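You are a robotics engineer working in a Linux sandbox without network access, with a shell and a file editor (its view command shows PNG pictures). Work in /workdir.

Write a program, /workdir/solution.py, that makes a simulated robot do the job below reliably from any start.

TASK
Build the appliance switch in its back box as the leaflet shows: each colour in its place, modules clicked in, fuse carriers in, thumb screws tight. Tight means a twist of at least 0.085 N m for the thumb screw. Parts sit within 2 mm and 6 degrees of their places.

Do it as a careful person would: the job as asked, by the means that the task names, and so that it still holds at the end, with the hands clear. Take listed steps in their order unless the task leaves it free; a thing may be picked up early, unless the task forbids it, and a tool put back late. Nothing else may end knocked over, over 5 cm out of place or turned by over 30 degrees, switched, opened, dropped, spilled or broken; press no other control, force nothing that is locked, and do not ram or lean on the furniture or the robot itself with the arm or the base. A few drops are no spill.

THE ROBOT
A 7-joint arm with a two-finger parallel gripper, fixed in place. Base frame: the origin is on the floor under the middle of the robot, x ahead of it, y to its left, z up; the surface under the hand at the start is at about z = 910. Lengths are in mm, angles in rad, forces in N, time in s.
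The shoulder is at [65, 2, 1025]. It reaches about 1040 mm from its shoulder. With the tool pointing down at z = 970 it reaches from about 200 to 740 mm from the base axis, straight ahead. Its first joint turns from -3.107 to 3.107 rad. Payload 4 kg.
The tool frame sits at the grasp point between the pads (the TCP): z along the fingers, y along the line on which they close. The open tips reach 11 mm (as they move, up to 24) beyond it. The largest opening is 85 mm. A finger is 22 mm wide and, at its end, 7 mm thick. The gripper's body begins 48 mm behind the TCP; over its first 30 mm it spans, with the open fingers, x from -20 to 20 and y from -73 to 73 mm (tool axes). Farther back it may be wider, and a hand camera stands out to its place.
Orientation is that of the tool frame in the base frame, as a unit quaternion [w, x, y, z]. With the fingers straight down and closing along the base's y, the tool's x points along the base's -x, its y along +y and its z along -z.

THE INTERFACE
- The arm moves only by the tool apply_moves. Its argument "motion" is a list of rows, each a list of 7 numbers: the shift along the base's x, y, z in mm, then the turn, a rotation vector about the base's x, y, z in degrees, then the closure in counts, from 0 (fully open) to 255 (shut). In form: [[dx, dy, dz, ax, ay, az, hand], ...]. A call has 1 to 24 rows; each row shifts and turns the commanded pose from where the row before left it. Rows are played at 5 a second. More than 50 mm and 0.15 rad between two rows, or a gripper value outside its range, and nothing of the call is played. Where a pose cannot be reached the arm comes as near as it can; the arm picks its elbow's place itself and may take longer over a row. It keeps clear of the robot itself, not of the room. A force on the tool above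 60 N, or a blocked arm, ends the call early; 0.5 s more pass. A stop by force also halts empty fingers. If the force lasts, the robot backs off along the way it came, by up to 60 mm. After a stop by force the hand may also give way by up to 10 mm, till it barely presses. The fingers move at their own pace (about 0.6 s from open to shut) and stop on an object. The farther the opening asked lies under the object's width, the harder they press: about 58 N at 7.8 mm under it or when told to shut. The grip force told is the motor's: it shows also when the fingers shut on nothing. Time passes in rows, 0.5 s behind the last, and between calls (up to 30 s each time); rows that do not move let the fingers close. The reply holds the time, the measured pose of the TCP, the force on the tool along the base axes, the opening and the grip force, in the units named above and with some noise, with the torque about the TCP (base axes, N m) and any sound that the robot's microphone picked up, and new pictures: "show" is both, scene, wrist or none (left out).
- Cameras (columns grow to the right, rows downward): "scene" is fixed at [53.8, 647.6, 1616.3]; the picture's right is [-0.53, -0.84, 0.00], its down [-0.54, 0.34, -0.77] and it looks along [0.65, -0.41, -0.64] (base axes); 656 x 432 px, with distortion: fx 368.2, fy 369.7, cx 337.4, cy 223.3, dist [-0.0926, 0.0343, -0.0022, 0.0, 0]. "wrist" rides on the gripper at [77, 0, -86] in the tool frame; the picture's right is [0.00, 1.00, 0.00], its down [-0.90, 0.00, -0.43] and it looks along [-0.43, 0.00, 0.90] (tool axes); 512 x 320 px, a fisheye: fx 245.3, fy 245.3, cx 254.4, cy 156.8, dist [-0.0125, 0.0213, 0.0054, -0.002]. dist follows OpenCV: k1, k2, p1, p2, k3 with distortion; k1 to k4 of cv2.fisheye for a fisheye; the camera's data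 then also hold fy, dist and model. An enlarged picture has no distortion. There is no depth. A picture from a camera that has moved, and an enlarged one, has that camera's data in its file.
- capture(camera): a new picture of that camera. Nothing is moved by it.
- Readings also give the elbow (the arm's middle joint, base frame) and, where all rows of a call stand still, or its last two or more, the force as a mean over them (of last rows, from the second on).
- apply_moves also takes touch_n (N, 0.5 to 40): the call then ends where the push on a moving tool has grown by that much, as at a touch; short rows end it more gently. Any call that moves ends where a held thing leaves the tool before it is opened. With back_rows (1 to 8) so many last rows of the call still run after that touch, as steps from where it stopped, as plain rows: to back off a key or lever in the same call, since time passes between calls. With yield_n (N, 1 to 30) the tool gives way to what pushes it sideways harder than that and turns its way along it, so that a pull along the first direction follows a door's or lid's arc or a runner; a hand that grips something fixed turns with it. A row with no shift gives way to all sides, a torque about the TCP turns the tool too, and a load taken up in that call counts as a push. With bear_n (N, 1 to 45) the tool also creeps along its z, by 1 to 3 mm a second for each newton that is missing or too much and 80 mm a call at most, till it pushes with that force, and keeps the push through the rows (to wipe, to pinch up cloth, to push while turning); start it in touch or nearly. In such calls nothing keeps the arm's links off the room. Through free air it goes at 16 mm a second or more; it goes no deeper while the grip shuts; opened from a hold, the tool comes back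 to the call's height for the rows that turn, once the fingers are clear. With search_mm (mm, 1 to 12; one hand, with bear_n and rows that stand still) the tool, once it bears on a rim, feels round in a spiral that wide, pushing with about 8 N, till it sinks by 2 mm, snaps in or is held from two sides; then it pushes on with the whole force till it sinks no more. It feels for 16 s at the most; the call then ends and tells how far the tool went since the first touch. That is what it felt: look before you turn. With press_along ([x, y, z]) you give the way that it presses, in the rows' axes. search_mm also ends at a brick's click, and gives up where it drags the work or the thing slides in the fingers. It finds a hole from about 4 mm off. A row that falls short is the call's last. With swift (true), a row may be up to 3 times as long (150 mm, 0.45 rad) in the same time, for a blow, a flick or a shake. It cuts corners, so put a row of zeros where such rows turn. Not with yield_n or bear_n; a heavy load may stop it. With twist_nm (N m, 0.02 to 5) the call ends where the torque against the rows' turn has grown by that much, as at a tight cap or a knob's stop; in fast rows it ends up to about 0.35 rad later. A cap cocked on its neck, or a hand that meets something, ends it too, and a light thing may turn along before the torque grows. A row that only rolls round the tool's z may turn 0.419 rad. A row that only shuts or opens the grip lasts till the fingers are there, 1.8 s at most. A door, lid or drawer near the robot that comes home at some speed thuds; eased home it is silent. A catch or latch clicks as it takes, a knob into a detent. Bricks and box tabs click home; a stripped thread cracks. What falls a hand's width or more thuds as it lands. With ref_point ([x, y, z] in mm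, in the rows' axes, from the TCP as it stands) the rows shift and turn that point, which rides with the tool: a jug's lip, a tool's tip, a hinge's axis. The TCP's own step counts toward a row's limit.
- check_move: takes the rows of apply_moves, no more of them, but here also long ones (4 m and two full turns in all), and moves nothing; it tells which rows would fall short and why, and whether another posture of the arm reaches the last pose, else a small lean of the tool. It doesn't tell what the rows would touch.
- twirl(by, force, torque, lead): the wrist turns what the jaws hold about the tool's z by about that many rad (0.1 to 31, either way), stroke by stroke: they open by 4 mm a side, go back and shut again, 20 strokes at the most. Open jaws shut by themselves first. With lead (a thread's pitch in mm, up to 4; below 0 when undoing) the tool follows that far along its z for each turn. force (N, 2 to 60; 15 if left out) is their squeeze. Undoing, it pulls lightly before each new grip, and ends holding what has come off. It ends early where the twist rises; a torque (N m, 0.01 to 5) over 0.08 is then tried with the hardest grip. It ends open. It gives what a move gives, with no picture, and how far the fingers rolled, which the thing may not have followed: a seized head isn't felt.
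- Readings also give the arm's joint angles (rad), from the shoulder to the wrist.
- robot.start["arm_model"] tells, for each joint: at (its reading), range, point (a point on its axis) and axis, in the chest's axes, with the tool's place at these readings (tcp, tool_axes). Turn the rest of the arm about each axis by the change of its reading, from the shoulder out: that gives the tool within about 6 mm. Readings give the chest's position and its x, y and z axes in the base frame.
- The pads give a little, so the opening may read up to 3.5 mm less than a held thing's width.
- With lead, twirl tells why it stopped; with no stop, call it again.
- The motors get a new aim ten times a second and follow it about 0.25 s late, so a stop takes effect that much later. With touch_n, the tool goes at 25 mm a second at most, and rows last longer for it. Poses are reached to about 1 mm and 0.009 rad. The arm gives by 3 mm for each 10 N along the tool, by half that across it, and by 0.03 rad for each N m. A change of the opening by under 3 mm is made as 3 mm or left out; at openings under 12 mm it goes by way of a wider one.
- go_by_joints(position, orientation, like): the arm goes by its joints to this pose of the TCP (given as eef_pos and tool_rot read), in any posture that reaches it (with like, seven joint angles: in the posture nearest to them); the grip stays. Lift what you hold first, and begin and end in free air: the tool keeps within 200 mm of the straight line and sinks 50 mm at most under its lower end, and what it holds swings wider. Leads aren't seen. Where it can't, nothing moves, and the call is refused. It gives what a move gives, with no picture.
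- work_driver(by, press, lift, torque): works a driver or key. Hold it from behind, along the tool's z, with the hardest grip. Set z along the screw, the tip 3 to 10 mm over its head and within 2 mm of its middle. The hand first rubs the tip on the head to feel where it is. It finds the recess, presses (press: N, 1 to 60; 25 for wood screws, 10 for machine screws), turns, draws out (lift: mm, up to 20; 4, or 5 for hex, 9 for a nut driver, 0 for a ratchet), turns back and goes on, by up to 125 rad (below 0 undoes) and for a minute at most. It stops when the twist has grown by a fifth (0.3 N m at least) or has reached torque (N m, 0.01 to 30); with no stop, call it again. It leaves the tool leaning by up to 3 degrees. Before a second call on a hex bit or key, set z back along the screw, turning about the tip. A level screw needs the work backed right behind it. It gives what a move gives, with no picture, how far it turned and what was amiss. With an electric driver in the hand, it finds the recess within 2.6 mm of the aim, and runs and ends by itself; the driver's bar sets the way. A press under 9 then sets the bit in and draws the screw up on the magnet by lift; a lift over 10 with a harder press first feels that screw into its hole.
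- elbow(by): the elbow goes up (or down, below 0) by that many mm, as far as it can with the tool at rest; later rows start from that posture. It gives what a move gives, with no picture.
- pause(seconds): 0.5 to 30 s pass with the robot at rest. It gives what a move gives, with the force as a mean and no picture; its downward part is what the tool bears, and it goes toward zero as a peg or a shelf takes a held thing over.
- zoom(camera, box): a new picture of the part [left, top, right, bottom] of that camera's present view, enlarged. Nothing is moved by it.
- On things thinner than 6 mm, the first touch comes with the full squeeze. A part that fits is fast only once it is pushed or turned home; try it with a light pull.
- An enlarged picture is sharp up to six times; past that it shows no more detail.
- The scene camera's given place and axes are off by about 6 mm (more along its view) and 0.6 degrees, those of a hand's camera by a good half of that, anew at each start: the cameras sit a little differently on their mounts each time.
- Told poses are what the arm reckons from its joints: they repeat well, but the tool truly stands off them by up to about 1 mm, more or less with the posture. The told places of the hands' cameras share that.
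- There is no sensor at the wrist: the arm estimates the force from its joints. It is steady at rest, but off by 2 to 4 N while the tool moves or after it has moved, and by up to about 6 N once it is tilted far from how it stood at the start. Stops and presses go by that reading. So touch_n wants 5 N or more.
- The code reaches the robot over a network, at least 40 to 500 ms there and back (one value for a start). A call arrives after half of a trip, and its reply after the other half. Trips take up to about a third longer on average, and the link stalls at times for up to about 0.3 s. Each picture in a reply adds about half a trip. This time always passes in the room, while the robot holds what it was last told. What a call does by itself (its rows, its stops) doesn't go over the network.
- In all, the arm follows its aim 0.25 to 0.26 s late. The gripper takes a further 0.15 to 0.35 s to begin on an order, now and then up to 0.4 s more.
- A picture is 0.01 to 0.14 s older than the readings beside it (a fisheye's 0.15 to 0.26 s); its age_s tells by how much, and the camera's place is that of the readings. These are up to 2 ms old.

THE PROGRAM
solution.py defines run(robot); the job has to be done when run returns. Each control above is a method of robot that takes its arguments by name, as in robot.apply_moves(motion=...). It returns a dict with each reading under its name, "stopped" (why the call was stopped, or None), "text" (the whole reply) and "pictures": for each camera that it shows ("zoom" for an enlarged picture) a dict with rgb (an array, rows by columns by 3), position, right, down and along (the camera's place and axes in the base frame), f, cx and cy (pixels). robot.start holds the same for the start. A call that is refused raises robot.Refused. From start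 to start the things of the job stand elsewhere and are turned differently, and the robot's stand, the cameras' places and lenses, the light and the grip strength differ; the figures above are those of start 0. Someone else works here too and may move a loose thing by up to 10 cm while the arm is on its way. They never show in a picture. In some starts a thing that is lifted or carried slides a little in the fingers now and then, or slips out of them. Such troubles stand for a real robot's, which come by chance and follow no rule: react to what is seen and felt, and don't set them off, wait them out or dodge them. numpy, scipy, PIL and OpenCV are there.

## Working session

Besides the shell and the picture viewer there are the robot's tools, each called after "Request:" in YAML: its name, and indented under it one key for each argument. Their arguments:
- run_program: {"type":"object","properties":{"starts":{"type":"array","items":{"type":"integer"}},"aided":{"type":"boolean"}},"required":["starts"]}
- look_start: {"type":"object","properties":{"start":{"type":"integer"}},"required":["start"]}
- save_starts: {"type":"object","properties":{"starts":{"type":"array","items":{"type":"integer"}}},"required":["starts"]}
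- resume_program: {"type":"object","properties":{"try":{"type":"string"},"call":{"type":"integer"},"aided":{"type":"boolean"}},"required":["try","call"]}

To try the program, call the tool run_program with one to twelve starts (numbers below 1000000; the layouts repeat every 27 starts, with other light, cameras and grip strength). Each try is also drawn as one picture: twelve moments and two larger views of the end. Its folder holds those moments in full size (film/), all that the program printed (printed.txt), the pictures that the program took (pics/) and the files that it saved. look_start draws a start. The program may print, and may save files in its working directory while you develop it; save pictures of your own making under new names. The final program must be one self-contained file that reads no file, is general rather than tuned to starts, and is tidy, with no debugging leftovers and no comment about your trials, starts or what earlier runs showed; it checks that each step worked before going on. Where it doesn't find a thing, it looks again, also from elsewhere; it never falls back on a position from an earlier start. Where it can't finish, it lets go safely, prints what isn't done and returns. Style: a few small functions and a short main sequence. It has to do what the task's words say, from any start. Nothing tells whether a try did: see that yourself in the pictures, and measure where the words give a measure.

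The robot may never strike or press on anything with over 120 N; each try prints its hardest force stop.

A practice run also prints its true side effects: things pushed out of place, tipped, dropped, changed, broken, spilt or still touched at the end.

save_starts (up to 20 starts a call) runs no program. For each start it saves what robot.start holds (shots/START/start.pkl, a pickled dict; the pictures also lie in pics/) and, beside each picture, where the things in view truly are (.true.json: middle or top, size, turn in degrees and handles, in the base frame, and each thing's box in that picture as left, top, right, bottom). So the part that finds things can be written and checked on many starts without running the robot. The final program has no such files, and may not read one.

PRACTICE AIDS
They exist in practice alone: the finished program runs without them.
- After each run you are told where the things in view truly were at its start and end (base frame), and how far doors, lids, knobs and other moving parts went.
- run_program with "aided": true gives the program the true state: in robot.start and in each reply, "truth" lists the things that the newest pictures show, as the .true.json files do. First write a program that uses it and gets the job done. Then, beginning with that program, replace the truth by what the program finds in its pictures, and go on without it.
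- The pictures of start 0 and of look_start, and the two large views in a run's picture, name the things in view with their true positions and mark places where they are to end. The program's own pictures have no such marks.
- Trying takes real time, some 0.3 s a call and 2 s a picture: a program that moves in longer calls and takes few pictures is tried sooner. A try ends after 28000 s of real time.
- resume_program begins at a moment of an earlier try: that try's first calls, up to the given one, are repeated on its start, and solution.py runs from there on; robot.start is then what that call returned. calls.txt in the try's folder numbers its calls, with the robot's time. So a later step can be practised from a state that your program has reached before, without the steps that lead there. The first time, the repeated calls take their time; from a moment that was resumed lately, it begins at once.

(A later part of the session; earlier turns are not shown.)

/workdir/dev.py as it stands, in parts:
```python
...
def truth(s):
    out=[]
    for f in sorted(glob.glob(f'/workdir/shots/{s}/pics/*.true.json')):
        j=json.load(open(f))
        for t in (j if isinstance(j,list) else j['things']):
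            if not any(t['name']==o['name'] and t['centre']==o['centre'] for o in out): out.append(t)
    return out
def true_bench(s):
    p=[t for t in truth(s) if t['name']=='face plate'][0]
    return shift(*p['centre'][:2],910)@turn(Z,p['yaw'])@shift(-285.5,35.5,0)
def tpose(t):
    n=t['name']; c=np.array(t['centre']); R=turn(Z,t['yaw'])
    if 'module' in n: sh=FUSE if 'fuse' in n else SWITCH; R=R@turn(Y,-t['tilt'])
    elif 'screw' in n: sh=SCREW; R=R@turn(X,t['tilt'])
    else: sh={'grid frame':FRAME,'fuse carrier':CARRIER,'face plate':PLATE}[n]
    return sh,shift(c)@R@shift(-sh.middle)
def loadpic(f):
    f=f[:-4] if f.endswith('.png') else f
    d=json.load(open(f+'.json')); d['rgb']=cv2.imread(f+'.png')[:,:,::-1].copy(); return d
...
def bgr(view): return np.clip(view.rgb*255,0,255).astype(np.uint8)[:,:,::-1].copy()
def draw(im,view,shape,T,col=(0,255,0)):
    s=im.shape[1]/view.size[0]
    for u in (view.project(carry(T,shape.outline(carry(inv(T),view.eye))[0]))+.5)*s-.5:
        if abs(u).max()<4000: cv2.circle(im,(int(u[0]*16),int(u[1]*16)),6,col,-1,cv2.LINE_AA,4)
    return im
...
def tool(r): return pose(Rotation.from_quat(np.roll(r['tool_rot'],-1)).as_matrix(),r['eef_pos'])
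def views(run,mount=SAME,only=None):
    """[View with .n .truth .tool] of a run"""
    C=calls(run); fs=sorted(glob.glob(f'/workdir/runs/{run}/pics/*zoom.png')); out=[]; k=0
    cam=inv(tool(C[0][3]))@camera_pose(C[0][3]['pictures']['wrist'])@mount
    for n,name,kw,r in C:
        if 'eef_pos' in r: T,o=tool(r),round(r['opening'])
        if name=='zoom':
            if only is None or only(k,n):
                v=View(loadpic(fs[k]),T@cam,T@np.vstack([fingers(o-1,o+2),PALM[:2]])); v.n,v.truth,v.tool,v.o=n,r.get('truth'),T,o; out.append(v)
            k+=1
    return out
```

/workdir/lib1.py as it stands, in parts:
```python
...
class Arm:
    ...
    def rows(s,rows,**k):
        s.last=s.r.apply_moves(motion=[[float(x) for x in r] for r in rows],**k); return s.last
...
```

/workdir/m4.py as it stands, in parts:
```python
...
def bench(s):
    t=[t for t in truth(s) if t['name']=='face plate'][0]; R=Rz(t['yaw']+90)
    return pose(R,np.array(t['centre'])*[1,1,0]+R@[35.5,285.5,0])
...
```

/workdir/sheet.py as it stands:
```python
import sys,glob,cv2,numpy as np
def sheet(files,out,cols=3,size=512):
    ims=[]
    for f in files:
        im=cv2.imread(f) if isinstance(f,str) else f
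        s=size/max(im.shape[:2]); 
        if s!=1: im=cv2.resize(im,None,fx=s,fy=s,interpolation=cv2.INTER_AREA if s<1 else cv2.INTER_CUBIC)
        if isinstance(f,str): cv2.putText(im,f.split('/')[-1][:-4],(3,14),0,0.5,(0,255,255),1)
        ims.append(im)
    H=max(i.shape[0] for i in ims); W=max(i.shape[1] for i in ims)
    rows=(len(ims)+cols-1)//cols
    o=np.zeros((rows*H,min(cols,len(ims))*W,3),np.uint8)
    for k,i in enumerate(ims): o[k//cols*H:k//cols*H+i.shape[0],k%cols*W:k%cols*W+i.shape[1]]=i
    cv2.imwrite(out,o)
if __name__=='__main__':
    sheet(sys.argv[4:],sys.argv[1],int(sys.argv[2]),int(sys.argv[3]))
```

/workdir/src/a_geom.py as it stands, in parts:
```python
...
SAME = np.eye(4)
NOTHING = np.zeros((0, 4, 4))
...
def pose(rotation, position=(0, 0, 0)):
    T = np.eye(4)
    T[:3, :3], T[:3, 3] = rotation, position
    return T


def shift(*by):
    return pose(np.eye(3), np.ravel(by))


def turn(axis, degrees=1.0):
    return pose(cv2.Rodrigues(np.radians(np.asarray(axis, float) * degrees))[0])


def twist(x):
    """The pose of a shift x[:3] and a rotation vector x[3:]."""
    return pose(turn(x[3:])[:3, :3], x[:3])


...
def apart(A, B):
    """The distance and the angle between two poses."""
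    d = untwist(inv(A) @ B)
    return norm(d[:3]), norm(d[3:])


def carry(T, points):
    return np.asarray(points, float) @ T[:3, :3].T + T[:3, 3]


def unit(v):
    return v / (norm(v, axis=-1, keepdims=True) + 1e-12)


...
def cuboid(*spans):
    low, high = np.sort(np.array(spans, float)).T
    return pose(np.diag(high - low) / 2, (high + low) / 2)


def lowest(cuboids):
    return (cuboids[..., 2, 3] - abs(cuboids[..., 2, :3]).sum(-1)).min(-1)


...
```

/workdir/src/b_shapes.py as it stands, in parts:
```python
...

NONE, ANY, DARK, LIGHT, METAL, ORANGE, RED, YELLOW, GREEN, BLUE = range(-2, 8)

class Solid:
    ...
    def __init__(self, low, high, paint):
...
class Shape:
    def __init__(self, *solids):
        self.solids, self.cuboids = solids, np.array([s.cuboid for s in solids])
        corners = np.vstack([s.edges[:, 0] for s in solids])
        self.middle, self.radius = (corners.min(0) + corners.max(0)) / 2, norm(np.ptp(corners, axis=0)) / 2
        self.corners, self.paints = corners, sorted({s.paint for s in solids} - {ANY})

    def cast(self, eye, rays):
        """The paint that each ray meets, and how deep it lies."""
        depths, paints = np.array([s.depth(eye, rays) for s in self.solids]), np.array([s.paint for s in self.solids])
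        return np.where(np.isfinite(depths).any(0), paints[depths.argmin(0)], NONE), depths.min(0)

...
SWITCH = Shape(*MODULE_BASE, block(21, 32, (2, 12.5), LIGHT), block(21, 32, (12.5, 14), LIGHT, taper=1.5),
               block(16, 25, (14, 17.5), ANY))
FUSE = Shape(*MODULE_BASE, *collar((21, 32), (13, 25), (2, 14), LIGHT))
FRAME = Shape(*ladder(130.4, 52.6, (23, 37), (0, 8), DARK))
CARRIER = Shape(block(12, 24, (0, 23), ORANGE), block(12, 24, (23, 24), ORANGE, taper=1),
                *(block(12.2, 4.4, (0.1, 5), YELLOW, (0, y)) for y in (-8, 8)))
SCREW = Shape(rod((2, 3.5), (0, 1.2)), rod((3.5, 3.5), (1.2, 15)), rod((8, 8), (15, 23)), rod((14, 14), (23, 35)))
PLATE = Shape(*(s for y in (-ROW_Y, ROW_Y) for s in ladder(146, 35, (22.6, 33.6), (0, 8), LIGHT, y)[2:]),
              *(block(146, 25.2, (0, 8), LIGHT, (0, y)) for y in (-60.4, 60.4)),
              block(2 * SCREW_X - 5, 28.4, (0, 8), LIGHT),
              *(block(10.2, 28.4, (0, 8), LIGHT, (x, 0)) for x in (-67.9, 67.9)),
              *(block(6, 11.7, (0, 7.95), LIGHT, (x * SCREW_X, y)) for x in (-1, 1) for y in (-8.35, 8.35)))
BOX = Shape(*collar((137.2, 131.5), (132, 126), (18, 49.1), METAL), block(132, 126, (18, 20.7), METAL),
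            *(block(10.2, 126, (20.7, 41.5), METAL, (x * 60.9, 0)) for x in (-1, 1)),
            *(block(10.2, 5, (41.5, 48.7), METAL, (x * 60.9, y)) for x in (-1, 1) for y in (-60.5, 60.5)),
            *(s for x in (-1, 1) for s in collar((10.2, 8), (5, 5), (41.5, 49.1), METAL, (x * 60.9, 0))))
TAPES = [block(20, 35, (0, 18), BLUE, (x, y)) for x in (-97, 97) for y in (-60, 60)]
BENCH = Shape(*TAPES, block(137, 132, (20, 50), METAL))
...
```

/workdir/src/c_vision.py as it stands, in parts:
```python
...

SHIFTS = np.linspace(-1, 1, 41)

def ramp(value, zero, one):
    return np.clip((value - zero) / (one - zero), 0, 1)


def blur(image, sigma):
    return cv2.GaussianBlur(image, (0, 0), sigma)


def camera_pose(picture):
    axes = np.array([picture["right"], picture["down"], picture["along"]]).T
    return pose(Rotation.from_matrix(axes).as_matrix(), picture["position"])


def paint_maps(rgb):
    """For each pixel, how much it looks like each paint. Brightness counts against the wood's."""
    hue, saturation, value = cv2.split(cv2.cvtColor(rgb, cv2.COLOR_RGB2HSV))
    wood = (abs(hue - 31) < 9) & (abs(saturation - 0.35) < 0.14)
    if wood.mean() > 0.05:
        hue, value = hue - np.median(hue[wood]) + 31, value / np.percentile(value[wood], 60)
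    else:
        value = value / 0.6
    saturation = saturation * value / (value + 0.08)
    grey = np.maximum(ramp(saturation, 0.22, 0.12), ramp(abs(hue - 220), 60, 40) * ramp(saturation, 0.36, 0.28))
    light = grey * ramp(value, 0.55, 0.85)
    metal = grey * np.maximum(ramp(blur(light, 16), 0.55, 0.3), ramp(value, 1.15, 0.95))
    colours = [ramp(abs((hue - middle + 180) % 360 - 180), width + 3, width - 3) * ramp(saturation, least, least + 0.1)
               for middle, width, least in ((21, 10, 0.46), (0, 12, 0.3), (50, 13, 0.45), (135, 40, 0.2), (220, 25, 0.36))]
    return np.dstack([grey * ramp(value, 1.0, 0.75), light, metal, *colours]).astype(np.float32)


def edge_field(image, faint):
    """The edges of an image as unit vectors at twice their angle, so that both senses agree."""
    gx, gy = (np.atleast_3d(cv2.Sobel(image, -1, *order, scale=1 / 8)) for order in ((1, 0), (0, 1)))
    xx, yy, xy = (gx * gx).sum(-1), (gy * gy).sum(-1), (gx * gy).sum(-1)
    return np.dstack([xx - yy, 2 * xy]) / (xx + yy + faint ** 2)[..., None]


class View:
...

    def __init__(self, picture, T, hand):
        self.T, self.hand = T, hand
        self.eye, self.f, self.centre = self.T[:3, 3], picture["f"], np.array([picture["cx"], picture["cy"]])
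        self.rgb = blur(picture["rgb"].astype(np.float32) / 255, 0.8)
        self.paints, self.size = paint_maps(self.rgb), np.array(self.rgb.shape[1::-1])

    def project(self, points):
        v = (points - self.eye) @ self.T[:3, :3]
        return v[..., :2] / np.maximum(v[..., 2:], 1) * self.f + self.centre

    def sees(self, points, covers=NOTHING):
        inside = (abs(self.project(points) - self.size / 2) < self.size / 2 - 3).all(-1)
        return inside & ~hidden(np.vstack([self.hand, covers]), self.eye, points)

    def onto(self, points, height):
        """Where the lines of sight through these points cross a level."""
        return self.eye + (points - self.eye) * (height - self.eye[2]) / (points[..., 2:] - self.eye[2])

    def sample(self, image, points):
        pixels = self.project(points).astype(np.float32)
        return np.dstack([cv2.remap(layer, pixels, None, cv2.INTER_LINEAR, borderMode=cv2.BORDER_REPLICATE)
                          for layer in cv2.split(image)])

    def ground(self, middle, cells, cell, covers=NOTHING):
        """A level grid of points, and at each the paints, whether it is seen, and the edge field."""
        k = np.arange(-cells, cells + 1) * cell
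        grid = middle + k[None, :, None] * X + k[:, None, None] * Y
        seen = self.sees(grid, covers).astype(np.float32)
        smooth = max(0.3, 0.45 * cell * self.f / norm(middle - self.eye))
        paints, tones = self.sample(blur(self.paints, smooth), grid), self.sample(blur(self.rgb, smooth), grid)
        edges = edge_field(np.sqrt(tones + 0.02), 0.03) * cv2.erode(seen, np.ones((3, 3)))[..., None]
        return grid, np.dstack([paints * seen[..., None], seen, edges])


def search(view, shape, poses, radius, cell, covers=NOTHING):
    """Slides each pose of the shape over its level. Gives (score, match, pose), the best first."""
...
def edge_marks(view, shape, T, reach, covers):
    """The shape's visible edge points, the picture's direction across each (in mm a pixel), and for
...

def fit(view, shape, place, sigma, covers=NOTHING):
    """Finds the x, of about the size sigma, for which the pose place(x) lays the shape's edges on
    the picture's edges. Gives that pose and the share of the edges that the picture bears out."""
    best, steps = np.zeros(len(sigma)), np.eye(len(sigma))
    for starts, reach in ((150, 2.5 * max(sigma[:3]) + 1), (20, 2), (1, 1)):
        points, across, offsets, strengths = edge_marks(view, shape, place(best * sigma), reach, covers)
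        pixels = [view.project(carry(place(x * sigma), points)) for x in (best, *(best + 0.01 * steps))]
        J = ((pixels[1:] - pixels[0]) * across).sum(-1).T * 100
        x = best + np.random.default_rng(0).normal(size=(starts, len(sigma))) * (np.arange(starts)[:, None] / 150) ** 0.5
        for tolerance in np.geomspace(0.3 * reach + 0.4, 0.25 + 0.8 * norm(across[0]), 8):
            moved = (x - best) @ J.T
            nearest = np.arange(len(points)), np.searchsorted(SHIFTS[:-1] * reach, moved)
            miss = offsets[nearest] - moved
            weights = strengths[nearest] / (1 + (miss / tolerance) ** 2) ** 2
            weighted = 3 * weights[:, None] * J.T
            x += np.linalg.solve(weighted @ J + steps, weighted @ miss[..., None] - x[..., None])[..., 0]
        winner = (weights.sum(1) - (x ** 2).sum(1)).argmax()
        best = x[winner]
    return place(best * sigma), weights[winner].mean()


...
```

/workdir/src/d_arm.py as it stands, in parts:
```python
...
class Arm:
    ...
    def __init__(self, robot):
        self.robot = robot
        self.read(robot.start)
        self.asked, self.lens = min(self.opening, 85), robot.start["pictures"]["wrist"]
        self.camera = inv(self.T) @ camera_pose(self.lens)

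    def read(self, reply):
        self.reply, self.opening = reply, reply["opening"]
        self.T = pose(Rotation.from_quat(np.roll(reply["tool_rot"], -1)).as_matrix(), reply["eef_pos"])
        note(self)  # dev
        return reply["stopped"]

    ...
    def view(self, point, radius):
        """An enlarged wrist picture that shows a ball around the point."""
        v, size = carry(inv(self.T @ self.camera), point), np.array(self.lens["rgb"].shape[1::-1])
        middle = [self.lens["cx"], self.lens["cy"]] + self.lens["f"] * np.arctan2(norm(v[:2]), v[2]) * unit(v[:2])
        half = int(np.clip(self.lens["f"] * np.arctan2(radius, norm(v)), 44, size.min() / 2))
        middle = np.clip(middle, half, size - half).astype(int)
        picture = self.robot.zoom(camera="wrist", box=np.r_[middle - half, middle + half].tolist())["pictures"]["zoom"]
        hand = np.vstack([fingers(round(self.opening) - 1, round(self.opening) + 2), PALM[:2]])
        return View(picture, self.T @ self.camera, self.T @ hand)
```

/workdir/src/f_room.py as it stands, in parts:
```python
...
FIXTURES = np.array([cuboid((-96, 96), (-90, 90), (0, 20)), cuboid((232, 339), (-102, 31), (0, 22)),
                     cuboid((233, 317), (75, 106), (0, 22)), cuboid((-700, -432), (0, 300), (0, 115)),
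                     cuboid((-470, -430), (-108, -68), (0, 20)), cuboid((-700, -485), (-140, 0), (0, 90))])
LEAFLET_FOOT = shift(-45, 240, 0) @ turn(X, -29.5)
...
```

```bash
cd /workdir; python3 - <<'E'
s=open('src/c_vision.py').read()
a=s.index("def paint_maps"); b=s.index("def edge_field")
s=s[:a]+'''def wood_colour(rgb):
    hue, saturation, _ = cv2.split(cv2.cvtColor(rgb, cv2.COLOR_RGB2HSV))
    wood = (abs(hue - 31) < 10) & (abs(saturation - 0.37) < 0.14)
    return np.median(rgb[wood], 0) if wood.mean() > 0.05 else 0.48 * WOOD


def paint_maps(rgb):
    """For each pixel, how much it looks like each paint. Brightness counts against the wood's."""
    hue, saturation, value = cv2.split(cv2.cvtColor(rgb, cv2.COLOR_RGB2HSV))
    value = value / wood_colour(rgb)[0]
    saturation = saturation * value / (value + 0.08)
    grey = np.maximum(ramp(saturation, 0.2, 0.11), ramp(abs(hue - 220), 60, 40) * ramp(saturation, 0.3, 0.22))
    colours = [ramp(abs((hue - middle + 180) % 360 - 180), width + 3, width - 3) * ramp(saturation, least, least + 0.1)
               for middle, width, least in COLOURS]
    return np.dstack([grey * ramp(value, 1.0, 0.75), grey * ramp(value, 0.55, 0.85), grey * ramp(value, 1.5, 1.2),
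                      *colours]).astype(np.float32)


'''+s[b:]
s=s.replace("SHIFTS = np","WOOD = np.array([1.215, 1, 0.77])\nCOLOURS = (21, 10, 0.46), (0, 12, 0.3), (50, 13, 0.42), (135, 40, 0.17), (233, 15, 0.25), (208, 10, 0.35)\nSHIFTS = np")
s=s.replace('''    def __init__(self, picture, T, hand):''','''    def __init__(self, picture, T, hand, gains):''').replace('blur(picture["rgb"].astype(np.float32) / 255, 0.8)','blur(np.float32(picture["rgb"] * gains / 255), 0.8)')
s=s.replace('''    def ground(self,''','''    def mask(self, cuboids):
        """The pixels that the cuboids cover."""
        mask = np.zeros(self.rgb.shape[:2], np.float32)
        for C in cuboids:
            corners = self.project(carry(C, list(product((-1, 1), repeat=3)))).round().astype(np.int32)
            cv2.fillConvexPoly(mask, cv2.convexHull(corners), 1)
        return mask

    def fade(self, cuboids):
        """Takes an evenly grey thing out of the metal paint, all but the brighter things on it."""
        inside, tone = self.mask(cuboids) > 0, self.rgb[..., 2]
        if inside.any():
            self.paints[..., METAL] *= 1 - self.mask(grown(cuboids, 2)) * ramp(tone / np.median(tone[inside]), 1.35, 1.1)

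    def ground(self,''')
# multi-view fit
a=s.index("def fit(")
s=s[:a]+'''def fit(views, shape, place, sigma, covers):
    """Finds the x, of about the size sigma, for which the pose place(x) lays the shape's edges on
    the pictures' edges. Gives that pose and the share of the edges that the pictures bear out."""
    best, steps = np.zeros(len(sigma)), np.eye(len(sigma))
    for starts, reach in ((150, 2.5 * max(sigma[:3]) + 1), (20, 2), (1, 1)):
        marks = [edge_marks(view, shape, place(best * sigma), reach, covers) for view in views]
        _, across, offsets, strengths = map(np.vstack, zip(*marks))
        pixels = np.array([np.vstack([view.project(carry(T, mark[0])) for view, mark in zip(views, marks)])
                           for T in (place(x * sigma) for x in (best, *(best + 0.01 * steps)))])
        J = ((pixels[1:] - pixels[0]) * across).sum(-1).T * 100
        x = best + np.random.default_rng(0).normal(size=(starts, len(sigma))) * np.sqrt(np.c_[:starts] / 150)
        for tolerance in np.geomspace(0.3 * reach + 0.4, 0.25 + 0.8 * norm(across[0]), 8):
            moved = (x - best) @ J.T
            nearest = np.arange(len(J)), np.searchsorted(SHIFTS[:-1] * reach, moved)
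            miss = offsets[nearest] - moved
            weights = strengths[nearest] / (1 + (miss / tolerance) ** 2) ** 2
            weighted = 3 * weights[:, None] * J.T
            x += np.linalg.solve(weighted @ J + steps, weighted @ miss[..., None] - x[..., None])[..., 0]
        winner = (weights.sum(1) - (x ** 2).sum(1)).argmax()
        best = x[winner]
    return place(best * sigma), weights[winner].mean()


def refine(views, shape, T, sigma, covers=NOTHING, axes=SAME):
    """The pose fitted to the pictures, free by sigma along and about the axes, and its support."""
    pivot = pose(axes[:3, :3], carry(T, shape.middle))
    rest = inv(pivot) @ T
    return fit(views, shape, lambda x: pivot @ twist(x) @ rest, np.array(sigma, float), covers)
'''
open('src/c_vision.py','w').write(s)
s=open('src/a_geom.py').read()
s=s.replace("def lowest(",'''def grown(cuboids, by):
    return np.dstack([cuboids[..., :3] + by * unit(cuboids[..., :3].swapaxes(1, 2)).swapaxes(1, 2), cuboids[..., 3:]])


def lowest(''')
open('src/a_geom.py','w').write(s)
s=open('src/b_shapes.py').read()
s=s.replace("GREEN, BLUE = range(-2, 8)","GREEN, BLUE, TAPE = range(-2, 9)").replace("(0, 18), BLUE","(0, 18), TAPE")
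open('src/b_shapes.py','w').write(s)
s=open('src/d_arm.py').read()
s=s.replace("        self.camera = inv(self.T) @ camera_pose(self.lens)\n","        self.camera, wood = inv(self.T) @ camera_pose(self.lens), wood_colour(np.float32(self.lens[\"rgb\"] / 255))\n        self.gains = WOOD * wood[1] / wood\n")
s=s.replace("self.T @ hand)","self.T @ hand, self.gains)")
open('src/d_arm.py','w').write(s)
s=open('dev.py').read()
s=s.replace("    cam=inv(tool(C[0][3]))@","    w=wood_colour(np.float32(loadpic(glob.glob(f'/workdir/runs/{run}/pics/000_wrist.png')[0])['rgb']/255)); gains=WOOD*w[1]/w\n    cam=inv(tool(C[0][3]))@").replace("PALM[:2]])); v.n","PALM[:2]]),gains); v.n")
open('dev.py','w').write(s)
E
cat > src/e_kinds.py <<'E'
# ---------------------------------------------------------------- the parts

@dataclass(frozen=True, eq=False)
class Kind:
    name: str
    shape: Shape
    rests: tuple  # the ways in which it can lie, each with the period of its turn about the vertical
    paint: int = ANY


def laid(shape, R, point):
    """The shape turned by R, with its middle over the point and its underside level with it."""
    T = R @ shift(-shape.middle)
    return shift(point - carry(T, shape.corners)[:, 2].min() * Z) @ T


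MODULE_RESTS = (turn(Y, -84.3), 360), (SAME, 180), (turn(X, 81.5), 360), (turn(Y, 180), 180)
FRAMES = Kind("grid frame", FRAME, ((SAME, 180),))
FUSES = Kind("fuse module", FUSE, MODULE_RESTS)
SWITCHES = {paint: Kind(f"{name} switch", SWITCH, MODULE_RESTS, paint)
            for paint, name in ((RED, "red"), (BLUE, "blue"), (GREEN, "green"), (YELLOW, "yellow"))}
PLATES = Kind("face plate", PLATE, ((SAME, 180),))
SCREWS = Kind("thumb screw", SCREW, ((turn(X, 90), 360), (turn(X, 180), 1)))
CARRIERS = Kind("fuse carrier", CARRIER, ((SAME, 180), (turn(Y, 90), 90)))


@dataclass(eq=False)
class Part:
    kind: Kind
    T: np.ndarray
    seated: bool = False

    @property
    def middle(self):
        return carry(self.T, self.kind.shape.middle)

    @property
    def cuboids(self):
        return self.T @ self.kind.shape.cuboids


def identify(view, part, covers):
    """Sets a module's kind by the colour of its rocker, if the rocker's place is in sight."""
    eye = carry(inv(part.T), view.eye)
    points = np.stack(np.meshgrid(np.linspace(-7, 7, 8), np.linspace(-11, 11, 8), (15, 16, 17)), -1).reshape(1, -1, 3)
    seen = (SWITCH.cast(eye, points[0] - eye)[0] == ANY) & view.sees(carry(part.T, points[0]), covers)
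    if seen.sum() > 10:
        shares = view.sample(view.paints, carry(part.T, points))[0, seen].mean(0)
        paint = max(SWITCHES, key=lambda paint: shares[paint])
        part.kind = SWITCHES[paint] if shares[paint] > 0.12 else FUSES
        part.share = shares[paint], seen.sum()  # dev


def locate(view, kind, point, radius, covers):
    """The part of this kind that best fits the picture near a point of the surface it lies on."""
    shape, step = kind.shape, 6 if kind.shape.radius > 50 else 15
    poses = [laid(shape, turn(Z, angle) @ rest, point) for rest, period in kind.rests for angle in range(0, period, step)]
    _, match, T = search(view, shape, poses, radius, 0.6 + shape.radius / 40, covers)[0]
    T, support = refine([view], shape, T, (1.5, 1.5, 0.2, 0.3, 0.3, step / 3), covers)
    part = Part(kind, T)
    if kind is FUSES:
        identify(view, part, covers)
    part.match, part.support = match, support  # dev
    return part


SIGNS = ((CARRIERS, (ORANGE,), 5, 0.45), (FUSES, (DARK, LIGHT), 10, 0.55), (FRAMES, (DARK,), 18, 0.25),
         (SCREWS, (METAL,), 4, 0.25))


def discover(view, bench, known, fixtures):
    """The parts that show in the picture besides the known ones."""
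    found, grid = [], view.ground(view.onto(view.eye + view.T[:3, 2], bench[2, 3]), 130, 2)[0]
    free = view.sees(grid, grown(fixtures, 3)) & (abs(carry(inv(bench), grid)[..., :2] - (-20, 85)) < (410, 220)).all(-1)
    for kind, paints, size, least in SIGNS:
        beneath = [p for p in known + found if kind is SCREWS and p.kind is FRAMES]
        for frame in beneath:
            view.fade(frame.cuboids)
        signs, tried = view.paints[..., paints].max(2), np.ones(free.shape)
        for _ in range(20):
            others = np.vstack([NOTHING, *(p.cuboids for p in known + found if p not in beneath)])
            heat = blur(view.sample(signs * (1 - view.mask(grown(others, 3))), grid)[..., 0] * free, size / 2) * tried
            if heat.max() < least:
                break
            seed = grid[np.unravel_index(heat.argmax(), heat.shape)]
            tried *= norm(grid - seed, axis=2) > 2.5 * size
            with suppress(Trouble):
                point = view.onto(seed, bench[2, 3] + 8) - 8 * Z
                part = locate(view, kind, point, 0.7 * kind.shape.radius, np.vstack([fixtures, others]))
                CANDIDATES.append((part, heat.max()))  # dev
                if part.match > 0.45 and part.support > 0.3:
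                    found.append(part)
    return found
E
cat > /tmp/t7.py <<'E'
from dev import *
import dev
M={0:[-0.06,0.3,0.24,-0.27,-0.42,0.47],2:[0.25,1.06,0.94,0.3,0.09,-0.09],8:[-3.54,0.24,0.09,0.11,0.06,0.15],11:[-2.56,0.19,3.04,0,-0.4,-0.6]}
ims=[]
for s in M:
    B=true_bench(s); TR=[(t['name'],*tpose(t)) for t in truth(s)]
    fx=np.vstack([B@FIXTURES,B@BOX.cuboids,[B@LEAFLET_FOOT@cuboid((-400,400),(-10,10),(0,320))],B@shift(285.5,-35.5,22)@PLATE.cuboids]); rows={}
    t=time.time()
    for v in views(f'015_start{s}',twist(M[s]),only=lambda k,n:k>=8):
        dev.CANDIDATES=[]; F=discover(v,B,[],fx); im=bgr(v)
        for p,h in dev.CANDIDATES:
            n,sh,T=min(TR,key=lambda t:norm(carry(t[2],t[1].middle)-p.middle)); d=norm(carry(T,sh.middle)-p.middle); a=apart(T,p.T)[1]; a=min(a,abs(180-a))
            ok=d<6 and p.kind.name in n; vis=v.sees(carry(p.T,p.kind.shape.corners),fx).mean()
            rows.setdefault((p.kind.name.split()[-1],'ok' if ok else 'BAD'),[]).append(f"{p.match:.2f}/{p.support:.2f}"+(f"[v{vis:.1f}]" if vis<.8 else '')+(f"({d:.0f},{a:.0f})" if d>2 and (ok or d<20) or ok and a>4 else '')+(f"<{p.share[0]:.2f}>" if p.kind.shape is SWITCH else ''))
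            draw(im,v,p.kind.shape,p.T,(0,255,0) if p in F else (0,0,255))
        ims.append(im)
    print(s,round(time.time()-t,1))
    for k in sorted(rows): print('  ',*k,*rows[k])
pickle.dump(ims,open('/tmp/ims.pkl','wb'))
E
python3 /tmp/t7.py
```

```text
0 46.1
   carrier BAD 0.22/0.68[v0.3](8,90) 0.21/0.68[v0.3](8,90) 0.72/0.69(7,1)
   carrier ok 0.74/0.72 0.78/0.69(3,2) 0.75/0.58(3,2) 0.75/0.65(2,0) 0.67/0.61(3,0) 0.53/0.66(3,1) 0.61/0.69(4,1) 0.77/0.76(4,1) 0.34/0.67(3,0) 0.33/0.67(3,0) 0.74/0.74 0.75/0.75(2,1) 0.74/0.73 0.72/0.73
   frame BAD 0.06/0.32[v0.2] -0.16/0.15 -0.34/0.14 -0.08/0.20[v0.4] 0.02/0.12[v0.1] 0.09/0.29[v0.2](9,11) 0.06/0.33[v0.2] 0.14/0.81[v0.3](8,0)
   frame ok 0.54/0.75(5,0) 0.39/0.79[v0.6](3,1) 0.38/0.79[v0.6](3,1) 0.39/0.79[v0.6](3,1) 0.35/0.71[v0.6](4,0) 0.35/0.71[v0.6](4,0) 0.53/0.76(2,0) 0.58/0.88 0.63/0.76 0.33/0.76[v0.6](5,1)
   module BAD 0.34/0.32[v0.4](7,2) -0.05/0.14(20,56) -0.14/0.06 -0.07/0.20 -0.12/0.07 0.24/0.15[v0.5] 0.21/0.13[v0.6] 0.21/0.13[v0.8] 0.24/0.16[v0.5] 0.25/0.20[v0.6] 0.25/0.20[v0.6] 0.13/0.37[v0.4] 0.13/0.35[v0.5](14,61) 0.18/0.22[v0.4] 0.06/0.14 0.11/0.34 0.06/0.33 0.40/0.45 0.04/0.26(18,8) 0.04/0.23 0.15/0.40 0.25/0.38 0.07/0.23 0.23/0.42 0.13/0.25(14,88) -0.13/0.14
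   module ok 0.58/0.42(2,1) 0.50/0.61 0.69/0.58(3,0) 0.55/0.57(6,1) 0.52/0.58(5,1) 0.61/0.64(5,2) 0.61/0.60 0.66/0.55(5,1) 0.26/0.59[v0.4](4,1) 0.44/0.56 0.33/0.51[v0.6]
   screw BAD 0.48/0.21(17,65) 0.48/0.21(18,65) 0.48/0.13[v0.5](7,42) 0.47/0.21(17,65) 0.48/0.21(18,65) 0.48/0.21(18,65) 0.46/0.13(11,75) 0.48/0.20(17,65) 0.48/0.19(9,59) 0.16/0.52[v0.3] 0.46/0.29[v0.5](18,9) -0.12/0.12[v0.6] 0.17/0.57[v0.3] 0.18/0.54[v0.3] 0.17/0.55[v0.3] 0.17/0.57[v0.3] 0.47/0.32[v0.7](10,3) 0.43/0.43 0.37/0.18 0.43/0.43 0.37/0.21 0.41/0.41 0.37/0.23 0.40/0.34 0.43/0.37 0.37/0.24 0.37/0.30 0.37/0.30 0.36/0.31 0.42/0.37 0.37/0.32 0.43/0.37 0.35/0.33 0.44/0.11[v0.5](9,22) 0.20/0.43[v0.4](14,89) 0.18/0.32[v0.3] 0.53/0.22(14,43) 0.55/0.23(12,55) 0.56/0.29 0.55/0.23(12,56) 0.54/0.22(14,43) 0.53/0.21(14,43) 0.57/0.29 0.52/0.22(12,47) 0.57/0.29 0.55/0.24(12,56) 0.55/0.24(12,55) 0.52/0.21(15,63) 0.54/0.20(18,41) 0.53/0.22(14,43) 0.55/0.22(12,55) 0.54/0.24(12,56) 0.39/0.30 0.58/0.29 0.43/0.26 0.38/0.32 0.54/0.19(7,34) 0.50/0.27 0.50/0.26[v0.6] 0.50/0.28 0.48/0.29 0.48/0.27 0.47/0.28 0.46/0.34 0.49/0.26 0.51/0.28 0.50/0.26[v0.6] 0.55/0.18(7,34) 0.52/0.28 0.51/0.28 0.52/0.27(7,16) 0.47/0.29 0.48/0.28 0.45/0.35(11,5) 0.40/0.31 0.48/0.20(6,41) 0.51/0.29 0.44/0.28 0.52/0.29 0.45/0.23 0.51/0.29 0.44/0.23 0.45/0.23 0.38/0.43 0.38/0.42(9,90) 0.47/0.28 0.45/0.25 0.37/0.44 0.43/0.23 0.46/0.21 0.48/0.32 0.42/0.32 0.45/0.39 0.47/0.22 0.48/0.23 0.44/0.27 0.54/0.29 0.54/0.29 0.50/0.29 0.54/0.36 0.43/0.25(14,9) 0.42/0.25(14,9) 0.49/0.29 0.47/0.25[v0.6](11,46) 0.46/0.40 0.48/0.55 0.45/0.30 0.41/0.23 0.42/0.35 0.41/0.27 0.41/0.28 0.44/0.35[v0.6] 0.45/0.30 0.45/0.32 0.48/0.30[v0.8](10,41) 0.43/0.33[v0.6] 0.54/0.24(9,73) 0.52/0.23(14,54) 0.46/0.32[v0.6](10,71) 0.53/0.24(9,73) 0.54/0.31(12,59) 0.13/0.51 0.55/0.23(9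,72) 0.31/0.23(14,39) 0.22/0.53[v0.3] 0.55/0.25(10,69) -0.21/0.17 0.55/0.25(9,73) 0.13/0.51 0.50/0.29 0.55/0.31 0.48/0.27 0.41/0.30(11,10) 0.51/0.35 0.42/0.43[v0.4] 0.38/0.30 0.43/0.29[v0.6] 0.37/0.32 0.46/0.23 0.43/0.32(10,2) 0.41/0.34(9,9) 0.42/0.33[v0.6] 0.38/0.28[v0.7] 0.49/0.53 0.43/0.29 0.40/0.37(18,86) 0.43/0.30(13,11) 0.42/0.44[v0.4] 0.42/0.30 0.57/0.28 0.58/0.29 0.37/0.31 0.57/0.29 0.49/0.35[v0.6] 0.38/0.31 0.51/0.36[v0.5] 0.24/0.49[v0.4] 0.21/0.51[v0.3] 0.39/0.31 0.37/0.31 0.24/0.51[v0.4] 0.37/0.31 0.21/0.48[v0.4]
   screw ok 0.33/0.46(1,7) 0.33/0.46(1,7) 0.07/0.38[v0.4](4,5)
   switch BAD 0.61/0.56(8,90)<0.93> 0.19/0.55[v0.6](9,2)<0.49>
   switch ok 0.49/0.53(4,1)<0.64> 0.78/0.65(3,0)<0.69> 0.59/0.58(3,1)<0.67> 0.54/0.52(4,1)<0.95> 0.73/0.61<0.83> 0.55/0.55<0.74> 0.40/0.58<0.85> 0.41/0.59(3,1)<0.47> 0.23/0.51(3,3)<0.66>
2 57.7
   carrier ok 0.74/0.59 0.72/0.65 0.74/0.68 0.62/0.62 0.65/0.62 0.71/0.77 0.78/0.62 0.28/0.77[v0.5] 0.69/0.58 0.17/0.66[v0.5] 0.69/0.75[v0.8] 0.07/0.57[v0.3](1,4)
   frame BAD 0.03/0.20[v0.1] 0.05/0.41[v0.1] 0.07/0.27[v0.2] -0.22/0.16[v0.6] 0.07/0.27[v0.2] -0.19/0.16[v0.8] 0.01/0.22[v0.3] -0.18/0.11[v0.5] -0.21/0.20 0.09/0.48[v0.2] 0.08/0.35[v0.1]
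   frame ok 0.34/0.96[v0.5] 0.36/0.96[v0.5] 0.22/0.84[v0.3] 0.54/0.79 0.52/0.89 0.56/0.77 0.55/0.91 0.37/0.95[v0.5] 0.33/0.95[v0.5] 0.39/0.73 0.41/0.73
   module BAD 0.28/0.32[v0.3](12,1) 0.59/0.54(8,90) 0.25/0.09[v0.5] 0.24/0.16[v0.6] 0.22/0.15[v0.5] 0.21/0.24[v0.4](12,5) 0.23/0.17[v0.8] 0.20/0.21[v0.8] 0.16/0.14[v0.8] 0.04/0.40[v0.8] 0.06/0.22[v0.7] 0.24/0.26[v0.8] 0.25/0.26[v0.7] 0.22/0.21[v0.7] 0.14/0.22[v0.6] 0.51/0.44[v0.7](10,1) -0.01/0.28 -0.02/0.26 0.30/0.19[v0.8] 0.21/0.44[v0.3] 0.15/0.18[v0.8] 0.25/0.20[v0.8] 0.22/0.13[v0.8] 0.26/0.20[v0.8] 0.27/0.28[v0.8] 0.04/0.41[v0.8] 0.18/0.22[v0.8] 0.06/0.28 0.05/0.27 0.12/0.43 0.04/0.29 0.11/0.36
   module ok 0.64/0.67 0.39/0.58[v0.7] 0.71/0.65 0.72/0.59 0.63/0.60 0.68/0.75 0.60/0.70 0.65/0.62 0.45/0.67 0.43/0.63 0.34/0.60 0.69/0.61 0.43/0.69
   screw BAD 0.50/0.20(8,33) 0.50/0.22(7,45) 0.50/0.22(7,46) 0.50/0.17(8,33) 0.50/0.17(8,33) 0.51/0.17(8,33) 0.50/0.23(8,5) 0.35/0.27 0.46/0.16[v0.7](13,38) 0.34/0.27 0.50/0.22(7,45) 0.50/0.22(7,45) 0.35/0.27 0.34/0.22(12,45) 0.47/0.16[v0.7](13,38) 0.47/0.16[v0.7](13,38) 0.46/0.20(8,43) 0.35/0.27 0.09/0.62[v0.0](20,62) 0.34/0.28 0.53/0.20[v0.6](9,52) 0.48/0.27[v0.6](10,61) 0.52/0.20[v0.6](9,52) 0.44/0.23(6,47) 0.48/0.27[v0.6](10,61) 0.52/0.20[v0.6](9,52) 0.47/0.27[v0.6](10,61) 0.52/0.20[v0.6](9,52) 0.46/0.33[v0.6](16,11) 0.52/0.20[v0.6](9,52) 0.07/0.49[v0.1] 0.05/0.23 0.05/0.23 0.05/0.23 0.07/0.52[v0.1] 0.52/0.20[v0.6](9,52) 0.01/0.22 -0.00/0.23 0.03/0.16 0.06/0.53[v0.1] 0.52/0.16(8,72) 0.52/0.16(8,72) 0.53/0.17(7,72) 0.53/0.17(7,72) 0.30/0.32 0.30/0.32 0.29/0.31 0.25/0.29 0.34/0.31[v0.8](7,55) 0.34/0.32[v0.8](7,55) 0.24/0.22 0.50/0.18(7,72) 0.34/0.33[v0.8](7,56) 0.26/0.37 0.52/0.17(7,72) 0.19/0.38 0.24/0.28 0.16/0.26 0.22/0.20 0.16/0.25 0.57/0.22(12,49) 0.52/0.21(12,40) 0.56/0.22(12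,49) 0.52/0.22(12,40) 0.56/0.22(12,48) 0.57/0.23(12,49) 0.57/0.22(12,49) 0.52/0.23(12,48) 0.52/0.22(12,49) 0.57/0.23(12,49) 0.50/0.21(13,40) 0.53/0.21(12,40) 0.51/0.21(12,48) 0.39/0.27 0.56/0.24(13,52) 0.38/0.29 0.39/0.27 0.38/0.26 0.38/0.27 0.36/0.20 0.53/0.24(12,63) 0.57/0.30(14,48) 0.55/0.23(17,48) 0.53/0.24(12,63) 0.56/0.26(15,53) 0.57/0.18(16,43) 0.61/0.29(17,43) 0.53/0.28(18,49) 0.61/0.28(17,43) 0.55/0.28(18,48) 0.54/0.28(18,49) 0.56/0.39(13,72) 0.52/0.19(10,64) 0.53/0.21(11,61) 0.51/0.20[v0.8](14,57) 0.56/0.26(15,53) 0.54/0.23(10,72) 0.48/0.29 0.53/0.31 0.54/0.17(9,26) 0.54/0.22(9,55) 0.54/0.23(10,56) 0.53/0.30 0.51/0.31 0.47/0.38 0.40/0.30 0.42/0.22 0.54/0.22(10,56) 0.44/0.28 0.37/0.20 0.48/0.23 0.41/0.26 0.40/0.32 0.54/0.23(10,56) 0.55/0.21(10,56) 0.37/0.20 0.51/0.26 0.40/0.25 0.53/0.22(10,56) 0.55/0.22(9,55) 0.50/0.31 0.46/0.28 0.48/0.21 0.39/0.23 0.49/0.21 0.45/0.28 0.22/0.34 0.40/0.39 0.27/0.62 0.46/0.27 0.40/0.35 0.22/0.35 0.40/0.36 0.49/0.21 0.36/0.33 0.33/0.33 0.21/0.30 0.45/0.22 0.26/0.62 0.21/0.30 0.55/0.23(7,65) 0.55/0.23(7,65) 0.54/0.11(9,72) 0.51/0.17[v0.6](12,58) 0.54/0.23(7,66) 0.55/0.23(7,65) -0.04/0.51 0.56/0.23(7,65) 0.55/0.23(7,65) 0.01/0.38 0.06/0.39 0.51/0.17[v0.6](12,58) 0.05/0.39 0.48/0.29(20,41) -0.09/0.24[v0.7] -0.05/0.22 -0.09/0.26 0.05/0.37 -0.09/0.32 -0.09/0.36 0.47/0.26 0.50/0.34 0.33/0.28 0.36/0.28 0.35/0.25[v0.6] 0.36/0.24[v0.7] 0.35/0.32 0.30/0.25[v0.6] 0.46/0.25 0.35/0.26[v0.6] 0.35/0.32 0.39/0.27[v0.8] 0.34/0.37 0.33/0.32 0.35/0.32 0.35/0.25[v0.6] 0.32/0.37(7,2) 0.36/0.24[v0.7] 0.53/0.25 0.49/0.23 0.53/0.26 0.47/0.28 0.45/0.24 0.49/0.26 0.47/0.25 0.48/0.38 0.39/0.30 0.37/0.30 0.37/0.24 0.51/0.22 0.43/0.30 0.47/0.24 0.46/0.24 0.53/0.25 0.48/0.33 0.38/0.22 0.39/0.32 0.37/0.34
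   screw ok 0.40/0.48 0.42/0.48
   switch BAD 0.45/0.53[v0.5](7,1)<0.34>
   switch ok 0.54/0.70<0.97> 0.67/0.62<0.90> 0.66/0.65<0.72> 0.26/0.47[v0.7]<0.70> 0.40/0.56<0.52> 0.71/0.68<0.48> 0.75/0.62<0.80> 0.41/0.59<0.73> 0.44/0.62<0.50> 0.48/0.50<0.81>
8 38.2
   carrier ok 0.61/0.65(3,1) 0.78/0.68 0.33/0.72[v0.5](3,0) 0.32/0.71[v0.5](3,0) 0.69/0.70 0.77/0.65 0.74/0.65 0.81/0.64 0.78/0.73 0.79/0.73 0.74/0.70(2,1) 0.76/0.74(2,0) 0.79/0.76(3,0) 0.77/0.71(4,0) 0.78/0.70(3,0) 0.73/0.64 0.72/0.73(3,1)
   frame BAD -0.01/0.45[v0.0] -0.00/0.30[v0.0] 0.03/0.22[v0.3] -0.26/0.16 -0.27/0.17 -0.10/0.14[v0.4] 0.05/0.36[v0.2] -0.17/0.19[v0.6] 0.04/0.22[v0.3] 0.05/0.24[v0.2] 0.00/0.00[v0.0] 0.04/0.25[v0.2]
   frame ok 0.62/0.94(2,0) 0.39/0.96[v0.6] 0.43/0.96[v0.6] 0.41/0.96[v0.6] 0.37/0.95[v0.6](2,0) 0.38/0.95[v0.6](2,0) 0.59/0.86 0.16/0.87[v0.3] 0.61/0.87(3,0) 0.59/0.86 0.16/0.87[v0.3] 0.30/0.88[v0.6] 0.30/0.88[v0.6] 0.15/0.85[v0.5]
   module BAD 0.29/0.58(2,1) 0.29/0.44(13,64) 0.07/0.31 0.25/0.44(13,64) 0.07/0.25[v0.7] 0.42/0.46(13,8) 0.27/0.42(13,76) 0.06/0.30 0.22/0.41(10,63) 0.29/0.30[v0.4](9,67)
   module ok 0.54/0.81(2,0) 0.72/0.74 0.69/0.79(3,1) 0.70/0.59 0.67/0.73 0.65/0.70(2,1) 0.23/0.63[v0.4] 0.48/0.54 0.30/0.64 0.39/0.52 0.36/0.73 0.20/0.51[v0.5](3,1)
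   screw BAD 0.04/0.04 0.02/0.09 0.04/0.05 0.04/0.19 0.43/0.27(14,7) 0.44/0.27(14,7) 0.43/0.26(14,6) 0.45/0.30[v0.5] 0.41/0.22(16,17) 0.42/0.24(15,21) 0.37/0.27[v0.3](7,51) 0.47/0.26(10,10) 0.53/0.26(11,56) 0.49/0.28[v0.6](16,64) 0.51/0.27(11,56) 0.51/0.26(11,56) 0.43/0.42[v0.5] 0.50/0.34(19,68) 0.47/0.28(11,6) 0.47/0.27(10,10) 0.47/0.26(10,10) 0.29/0.26[v0.2](10,48) 0.53/0.25(11,56) 0.48/0.27(10,10) 0.50/0.26(11,56) 0.43/0.43[v0.5] 0.51/0.26(11,56) 0.47/0.27(10,10) 0.43/0.31[v0.4](9,59) 0.53/0.26(11,56) 0.53/0.26(11,56) 0.58/0.25 0.56/0.28(16,56) 0.55/0.25(13,53) 0.52/0.26(14,48) 0.53/0.29(14,55) 0.56/0.29(16,56) 0.55/0.25(13,53) 0.53/0.25(15,48) 0.57/0.24 0.48/0.13[v0.8](7,79) 0.56/0.29(16,56) 0.58/0.24 0.55/0.29(16,56) 0.52/0.22(10,68) 0.58/0.25 0.57/0.26(13,54) 0.53/0.29(14,55) 0.55/0.26(13,53) 0.54/0.25(14,56) 0.53/0.27(14,55) 0.55/0.23(14,52) 0.50/0.21[v0.6](9,83) 0.54/0.32 0.45/0.25(17,17) 0.57/0.22(15,51) 0.55/0.23(14,52) 0.56/0.23(14,52) 0.54/0.34[v0.6] 0.51/0.22[v0.6](9,83) 0.53/0.28 0.49/0.23[v0.6](9,83) 0.56/0.22(15,52) 0.54/0.29(11,65) 0.53/0.26 0.40/0.32 0.56/0.23(14,52) 0.45/0.25(17,17) 0.38/0.28 0.53/0.23(15,51) 0.36/0.29 0.54/0.30 0.52/0.33 0.37/0.26 0.36/0.28 0.36/0.34 0.40/0.34 0.35/0.29 0.45/0.30 0.35/0.26 0.45/0.29 0.40/0.35 0.37/0.33 0.36/0.33 0.37/0.28 0.37/0.33 0.35/0.30 0.34/0.31 0.19/0.34[v0.5] 0.35/0.37(7,3) 0.35/0.35 0.53/0.26(11,56) 0.54/0.26(11,56) 0.55/0.20(13,42) 0.50/0.32 0.51/0.22 0.52/0.26(11,56) 0.32/0.60 0.54/0.26(11,56) 0.30/0.27 0.54/0.24(12,43) 0.52/0.22 0.54/0.26(11,56) 0.53/0.27(11,56) 0.52/0.20 0.33/0.59 0.52/0.25(11,56) 0.29/0.27 0.45/0.43[v0.6] 0.52/0.22 0.53/0.17(6,21) 0.56/0.20(9,48) 0.56/0.19(9,48) 0.53/0.16(6,21) 0.29/0.52 0.57/0.24(11,56) 0.14/0.40(9,78) 0.56/0.35 0.30/0.50 0.34/0.15(6,21) 0.12/0.41(9,78) 0.30/0.52 0.12/0.38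 0.48/0.66(8,22) 0.53/0.32 0.48/0.26 0.49/0.38[v0.6](9,80) 0.47/0.26 0.47/0.25 0.38/0.27 0.39/0.28 0.38/0.28 0.39/0.34 0.41/0.31 0.39/0.27 0.46/0.38 0.37/0.34 0.40/0.32 0.35/0.45 0.39/0.28 0.46/0.28[v0.7] 0.41/0.29 0.39/0.29 0.52/0.25 0.53/0.31 0.47/0.54 0.38/0.46[v0.3](20,7) 0.45/0.30 0.42/0.30 0.28/0.32 0.35/0.31 0.39/0.27[v0.3] 0.29/0.39 0.46/0.26 0.29/0.38 0.37/0.46[v0.3](20,7) 0.43/0.30
   screw ok 0.36/0.48(6,18)
   switch BAD 0.47/0.53[v0.6](8,90)<0.86> 0.25/0.36[v0.5](17,2)<0.23>
   switch ok 0.61/0.63(2,1)<0.62> 0.57/0.61(3,1)<0.47> 0.64/0.59<0.70> 0.42/0.71[v0.7]<0.64> 0.39/0.55[v0.7]<0.72> 0.44/0.53<0.46> 0.54/0.61(2,2)<0.73> 0.57/0.66<1.00> 0.40/0.56(2,1)<0.78> 0.36/0.63(3,1)<0.77> 0.17/0.52[v0.7](3,1)<1.00> 0.63/0.67(3,1)<0.95> 0.41/0.53<0.72> 0.29/0.54(3,1)<0.79>
11 38.2
   carrier ok 0.72/0.65(4,0) 0.75/0.71(3,0) 0.70/0.54(3,0) 0.71/0.67(3,0) 0.75/0.70(2,1) 0.77/0.74(4,1) 0.72/0.69(3,1) 0.75/0.66(2,1) 0.74/0.71(2,0) 0.75/0.73(4,1) 0.73/0.73 0.73/0.67 0.72/0.71 0.55/0.69 0.80/0.77 0.75/0.72
   frame BAD 0.03/0.29[v0.3] -0.13/0.13[v0.5] -0.08/0.22[v0.4] -0.13/0.13[v0.5] -0.25/0.18[v0.7] -0.28/0.19 0.34/0.73[v0.8] -0.21/0.18[v0.6] 0.09/0.55[v0.6]
   frame ok 0.60/0.93 0.48/0.93 0.40/0.81[v0.8] 0.42/0.81[v0.8] 0.58/0.84 0.11/0.72[v0.3] 0.60/0.85 0.57/0.82 0.28/0.88[v0.5] 0.13/0.78[v0.7] 0.12/0.78[v0.7] 0.37/0.86[v0.8] 0.37/0.86[v0.8]
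   module BAD 0.12/0.27 0.08/0.25 0.16/0.34 0.09/0.37 0.19/0.34 0.10/0.48(20,43) 0.11/0.39 0.17/0.35(13,25) 0.08/0.27 0.20/0.30 0.13/0.47[v0.6](16,70)
   module ok 0.75/0.79 0.70/0.81 0.43/0.64 0.73/0.73(4,1) 0.56/0.68(3,1) 0.56/0.67(3,0) 0.37/0.54(3,1) 0.62/0.69 0.43/0.67(3,1) 0.74/0.64
   screw BAD 0.49/0.22 0.48/0.24(10,49) 0.49/0.23 0.48/0.23 0.48/0.25(10,49) 0.48/0.23 0.49/0.24 0.43/0.29(8,18) 0.48/0.26(10,49) 0.48/0.25(10,49) 0.43/0.35[v0.6](11,63) 0.47/0.35(11,3) 0.43/0.27(8,15) 0.43/0.27(8,16) 0.48/0.25(10,49) 0.44/0.13[v0.6] 0.49/0.26(10,49) 0.46/0.20(8,44) 0.16/0.49[v0.4] 0.48/0.25(10,49) 0.39/0.28[v0.3](16,64) 0.39/0.27[v0.3](16,64) 0.16/0.48[v0.3] 0.36/0.28[v0.3](10,13) 0.08/0.63[v0.6](18,56) 0.54/0.26(12,60) 0.54/0.26(12,60) 0.54/0.26(12,60) 0.54/0.25(12,60) 0.54/0.26(12,60) 0.55/0.32(14,55) 0.17/0.54[v0.2] 0.51/0.19(7,62) 0.44/0.19(12,39) 0.51/0.19(7,62) 0.09/0.37[v0.5] 0.54/0.24(12,45) 0.52/0.27(14,66) 0.56/0.27(8,56) 0.51/0.17(15,61) 0.52/0.27(14,66) 0.54/0.25(12,45) 0.56/0.28(8,56) 0.52/0.17(15,61) 0.55/0.24(12,45) 0.54/0.26(12,46) 0.56/0.27(8,56) 0.51/0.23(9,54) 0.56/0.31(14,61) 0.52/0.24(15,62) 0.56/0.22(8,51) 0.52/0.22(9,54) 0.51/0.17(10,41) 0.50/0.23(9,51) 0.51/0.22(9,55) 0.51/0.26(14,66) 0.55/0.27(14,56) 0.53/0.33(17,55) 0.44/0.27(15,71) 0.33/0.37(19,48) 0.47/0.28(15,72) 0.32/0.37(19,48) 0.51/0.34(8,72) 0.15/0.58 0.33/0.37(18,48) 0.32/0.38(18,65) 0.15/0.58 0.33/0.37(18,48) 0.10/0.52[v0.1] 0.46/0.43[v0.4] 0.46/0.29 0.51/0.32 0.35/0.28 0.35/0.38 0.35/0.30 0.36/0.30 0.36/0.30 0.36/0.38 0.34/0.28 0.36/0.27 0.36/0.33 0.44/0.28 0.32/0.41[v0.8] 0.33/0.26 0.30/0.51 0.34/0.30 0.36/0.39 0.36/0.27 0.49/0.33[v0.6] 0.49/0.22 0.50/0.21 0.48/0.21 0.49/0.52 0.48/0.37 0.21/0.38 0.21/0.37 0.22/0.37 0.12/0.29 0.20/0.49[v0.2] 0.46/0.24 0.21/0.37 0.09/0.26 0.11/0.33 -0.00/0.28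 0.10/0.62[v0.1] 0.08/0.25 0.07/0.60 0.06/0.61 0.51/0.32 0.50/0.25 0.43/0.34(12,55) 0.51/0.28 0.46/0.23 0.51/0.23 0.51/0.27 0.50/0.28 0.51/0.28 0.42/0.34(12,55) 0.42/0.33(12,54) 0.41/0.32 0.49/0.36 0.52/0.31 0.39/0.37 0.43/0.26(13,49) 0.41/0.25(12,44) 0.46/0.29 0.42/0.27(13,49) 0.50/0.32 0.50/0.27 0.48/0.35 0.49/0.27 0.47/0.31 0.32/0.29 0.41/0.32 0.39/0.28(17,49) 0.52/0.27 0.42/0.31 0.28/0.26[v0.6] 0.42/0.27 0.39/0.30(17,41) 0.34/0.31 0.50/0.27 0.29/0.32 0.31/0.34 0.38/0.38(11,31) 0.32/0.34 0.37/0.25 0.40/0.34
   screw ok -0.15/0.48(3,13) 0.46/0.43[v0.6](3,0) 0.48/0.44(3,20) 0.04/0.54(2,10) 0.04/0.53(2,10)
   switch BAD 0.49/0.48(9,90)<0.96> 0.21/0.43(6,1)<0.41>
   switch ok 0.46/0.61<0.85> 0.48/0.67<0.89> 0.34/0.54[v0.6]<0.58> 0.67/0.72<0.88> 0.56/0.58<0.81> 0.68/0.60<0.93> 0.40/0.63(2,1)<0.73> 0.46/0.53(3,1)<0.78> 0.74/0.70<0.81> 0.39/0.68(5,1)<0.95> 0.25/0.55(3,0)<0.80> 0.50/0.53(3,0)<0.65> 0.13/0.51[v0.7](5,1)<0.69>
```

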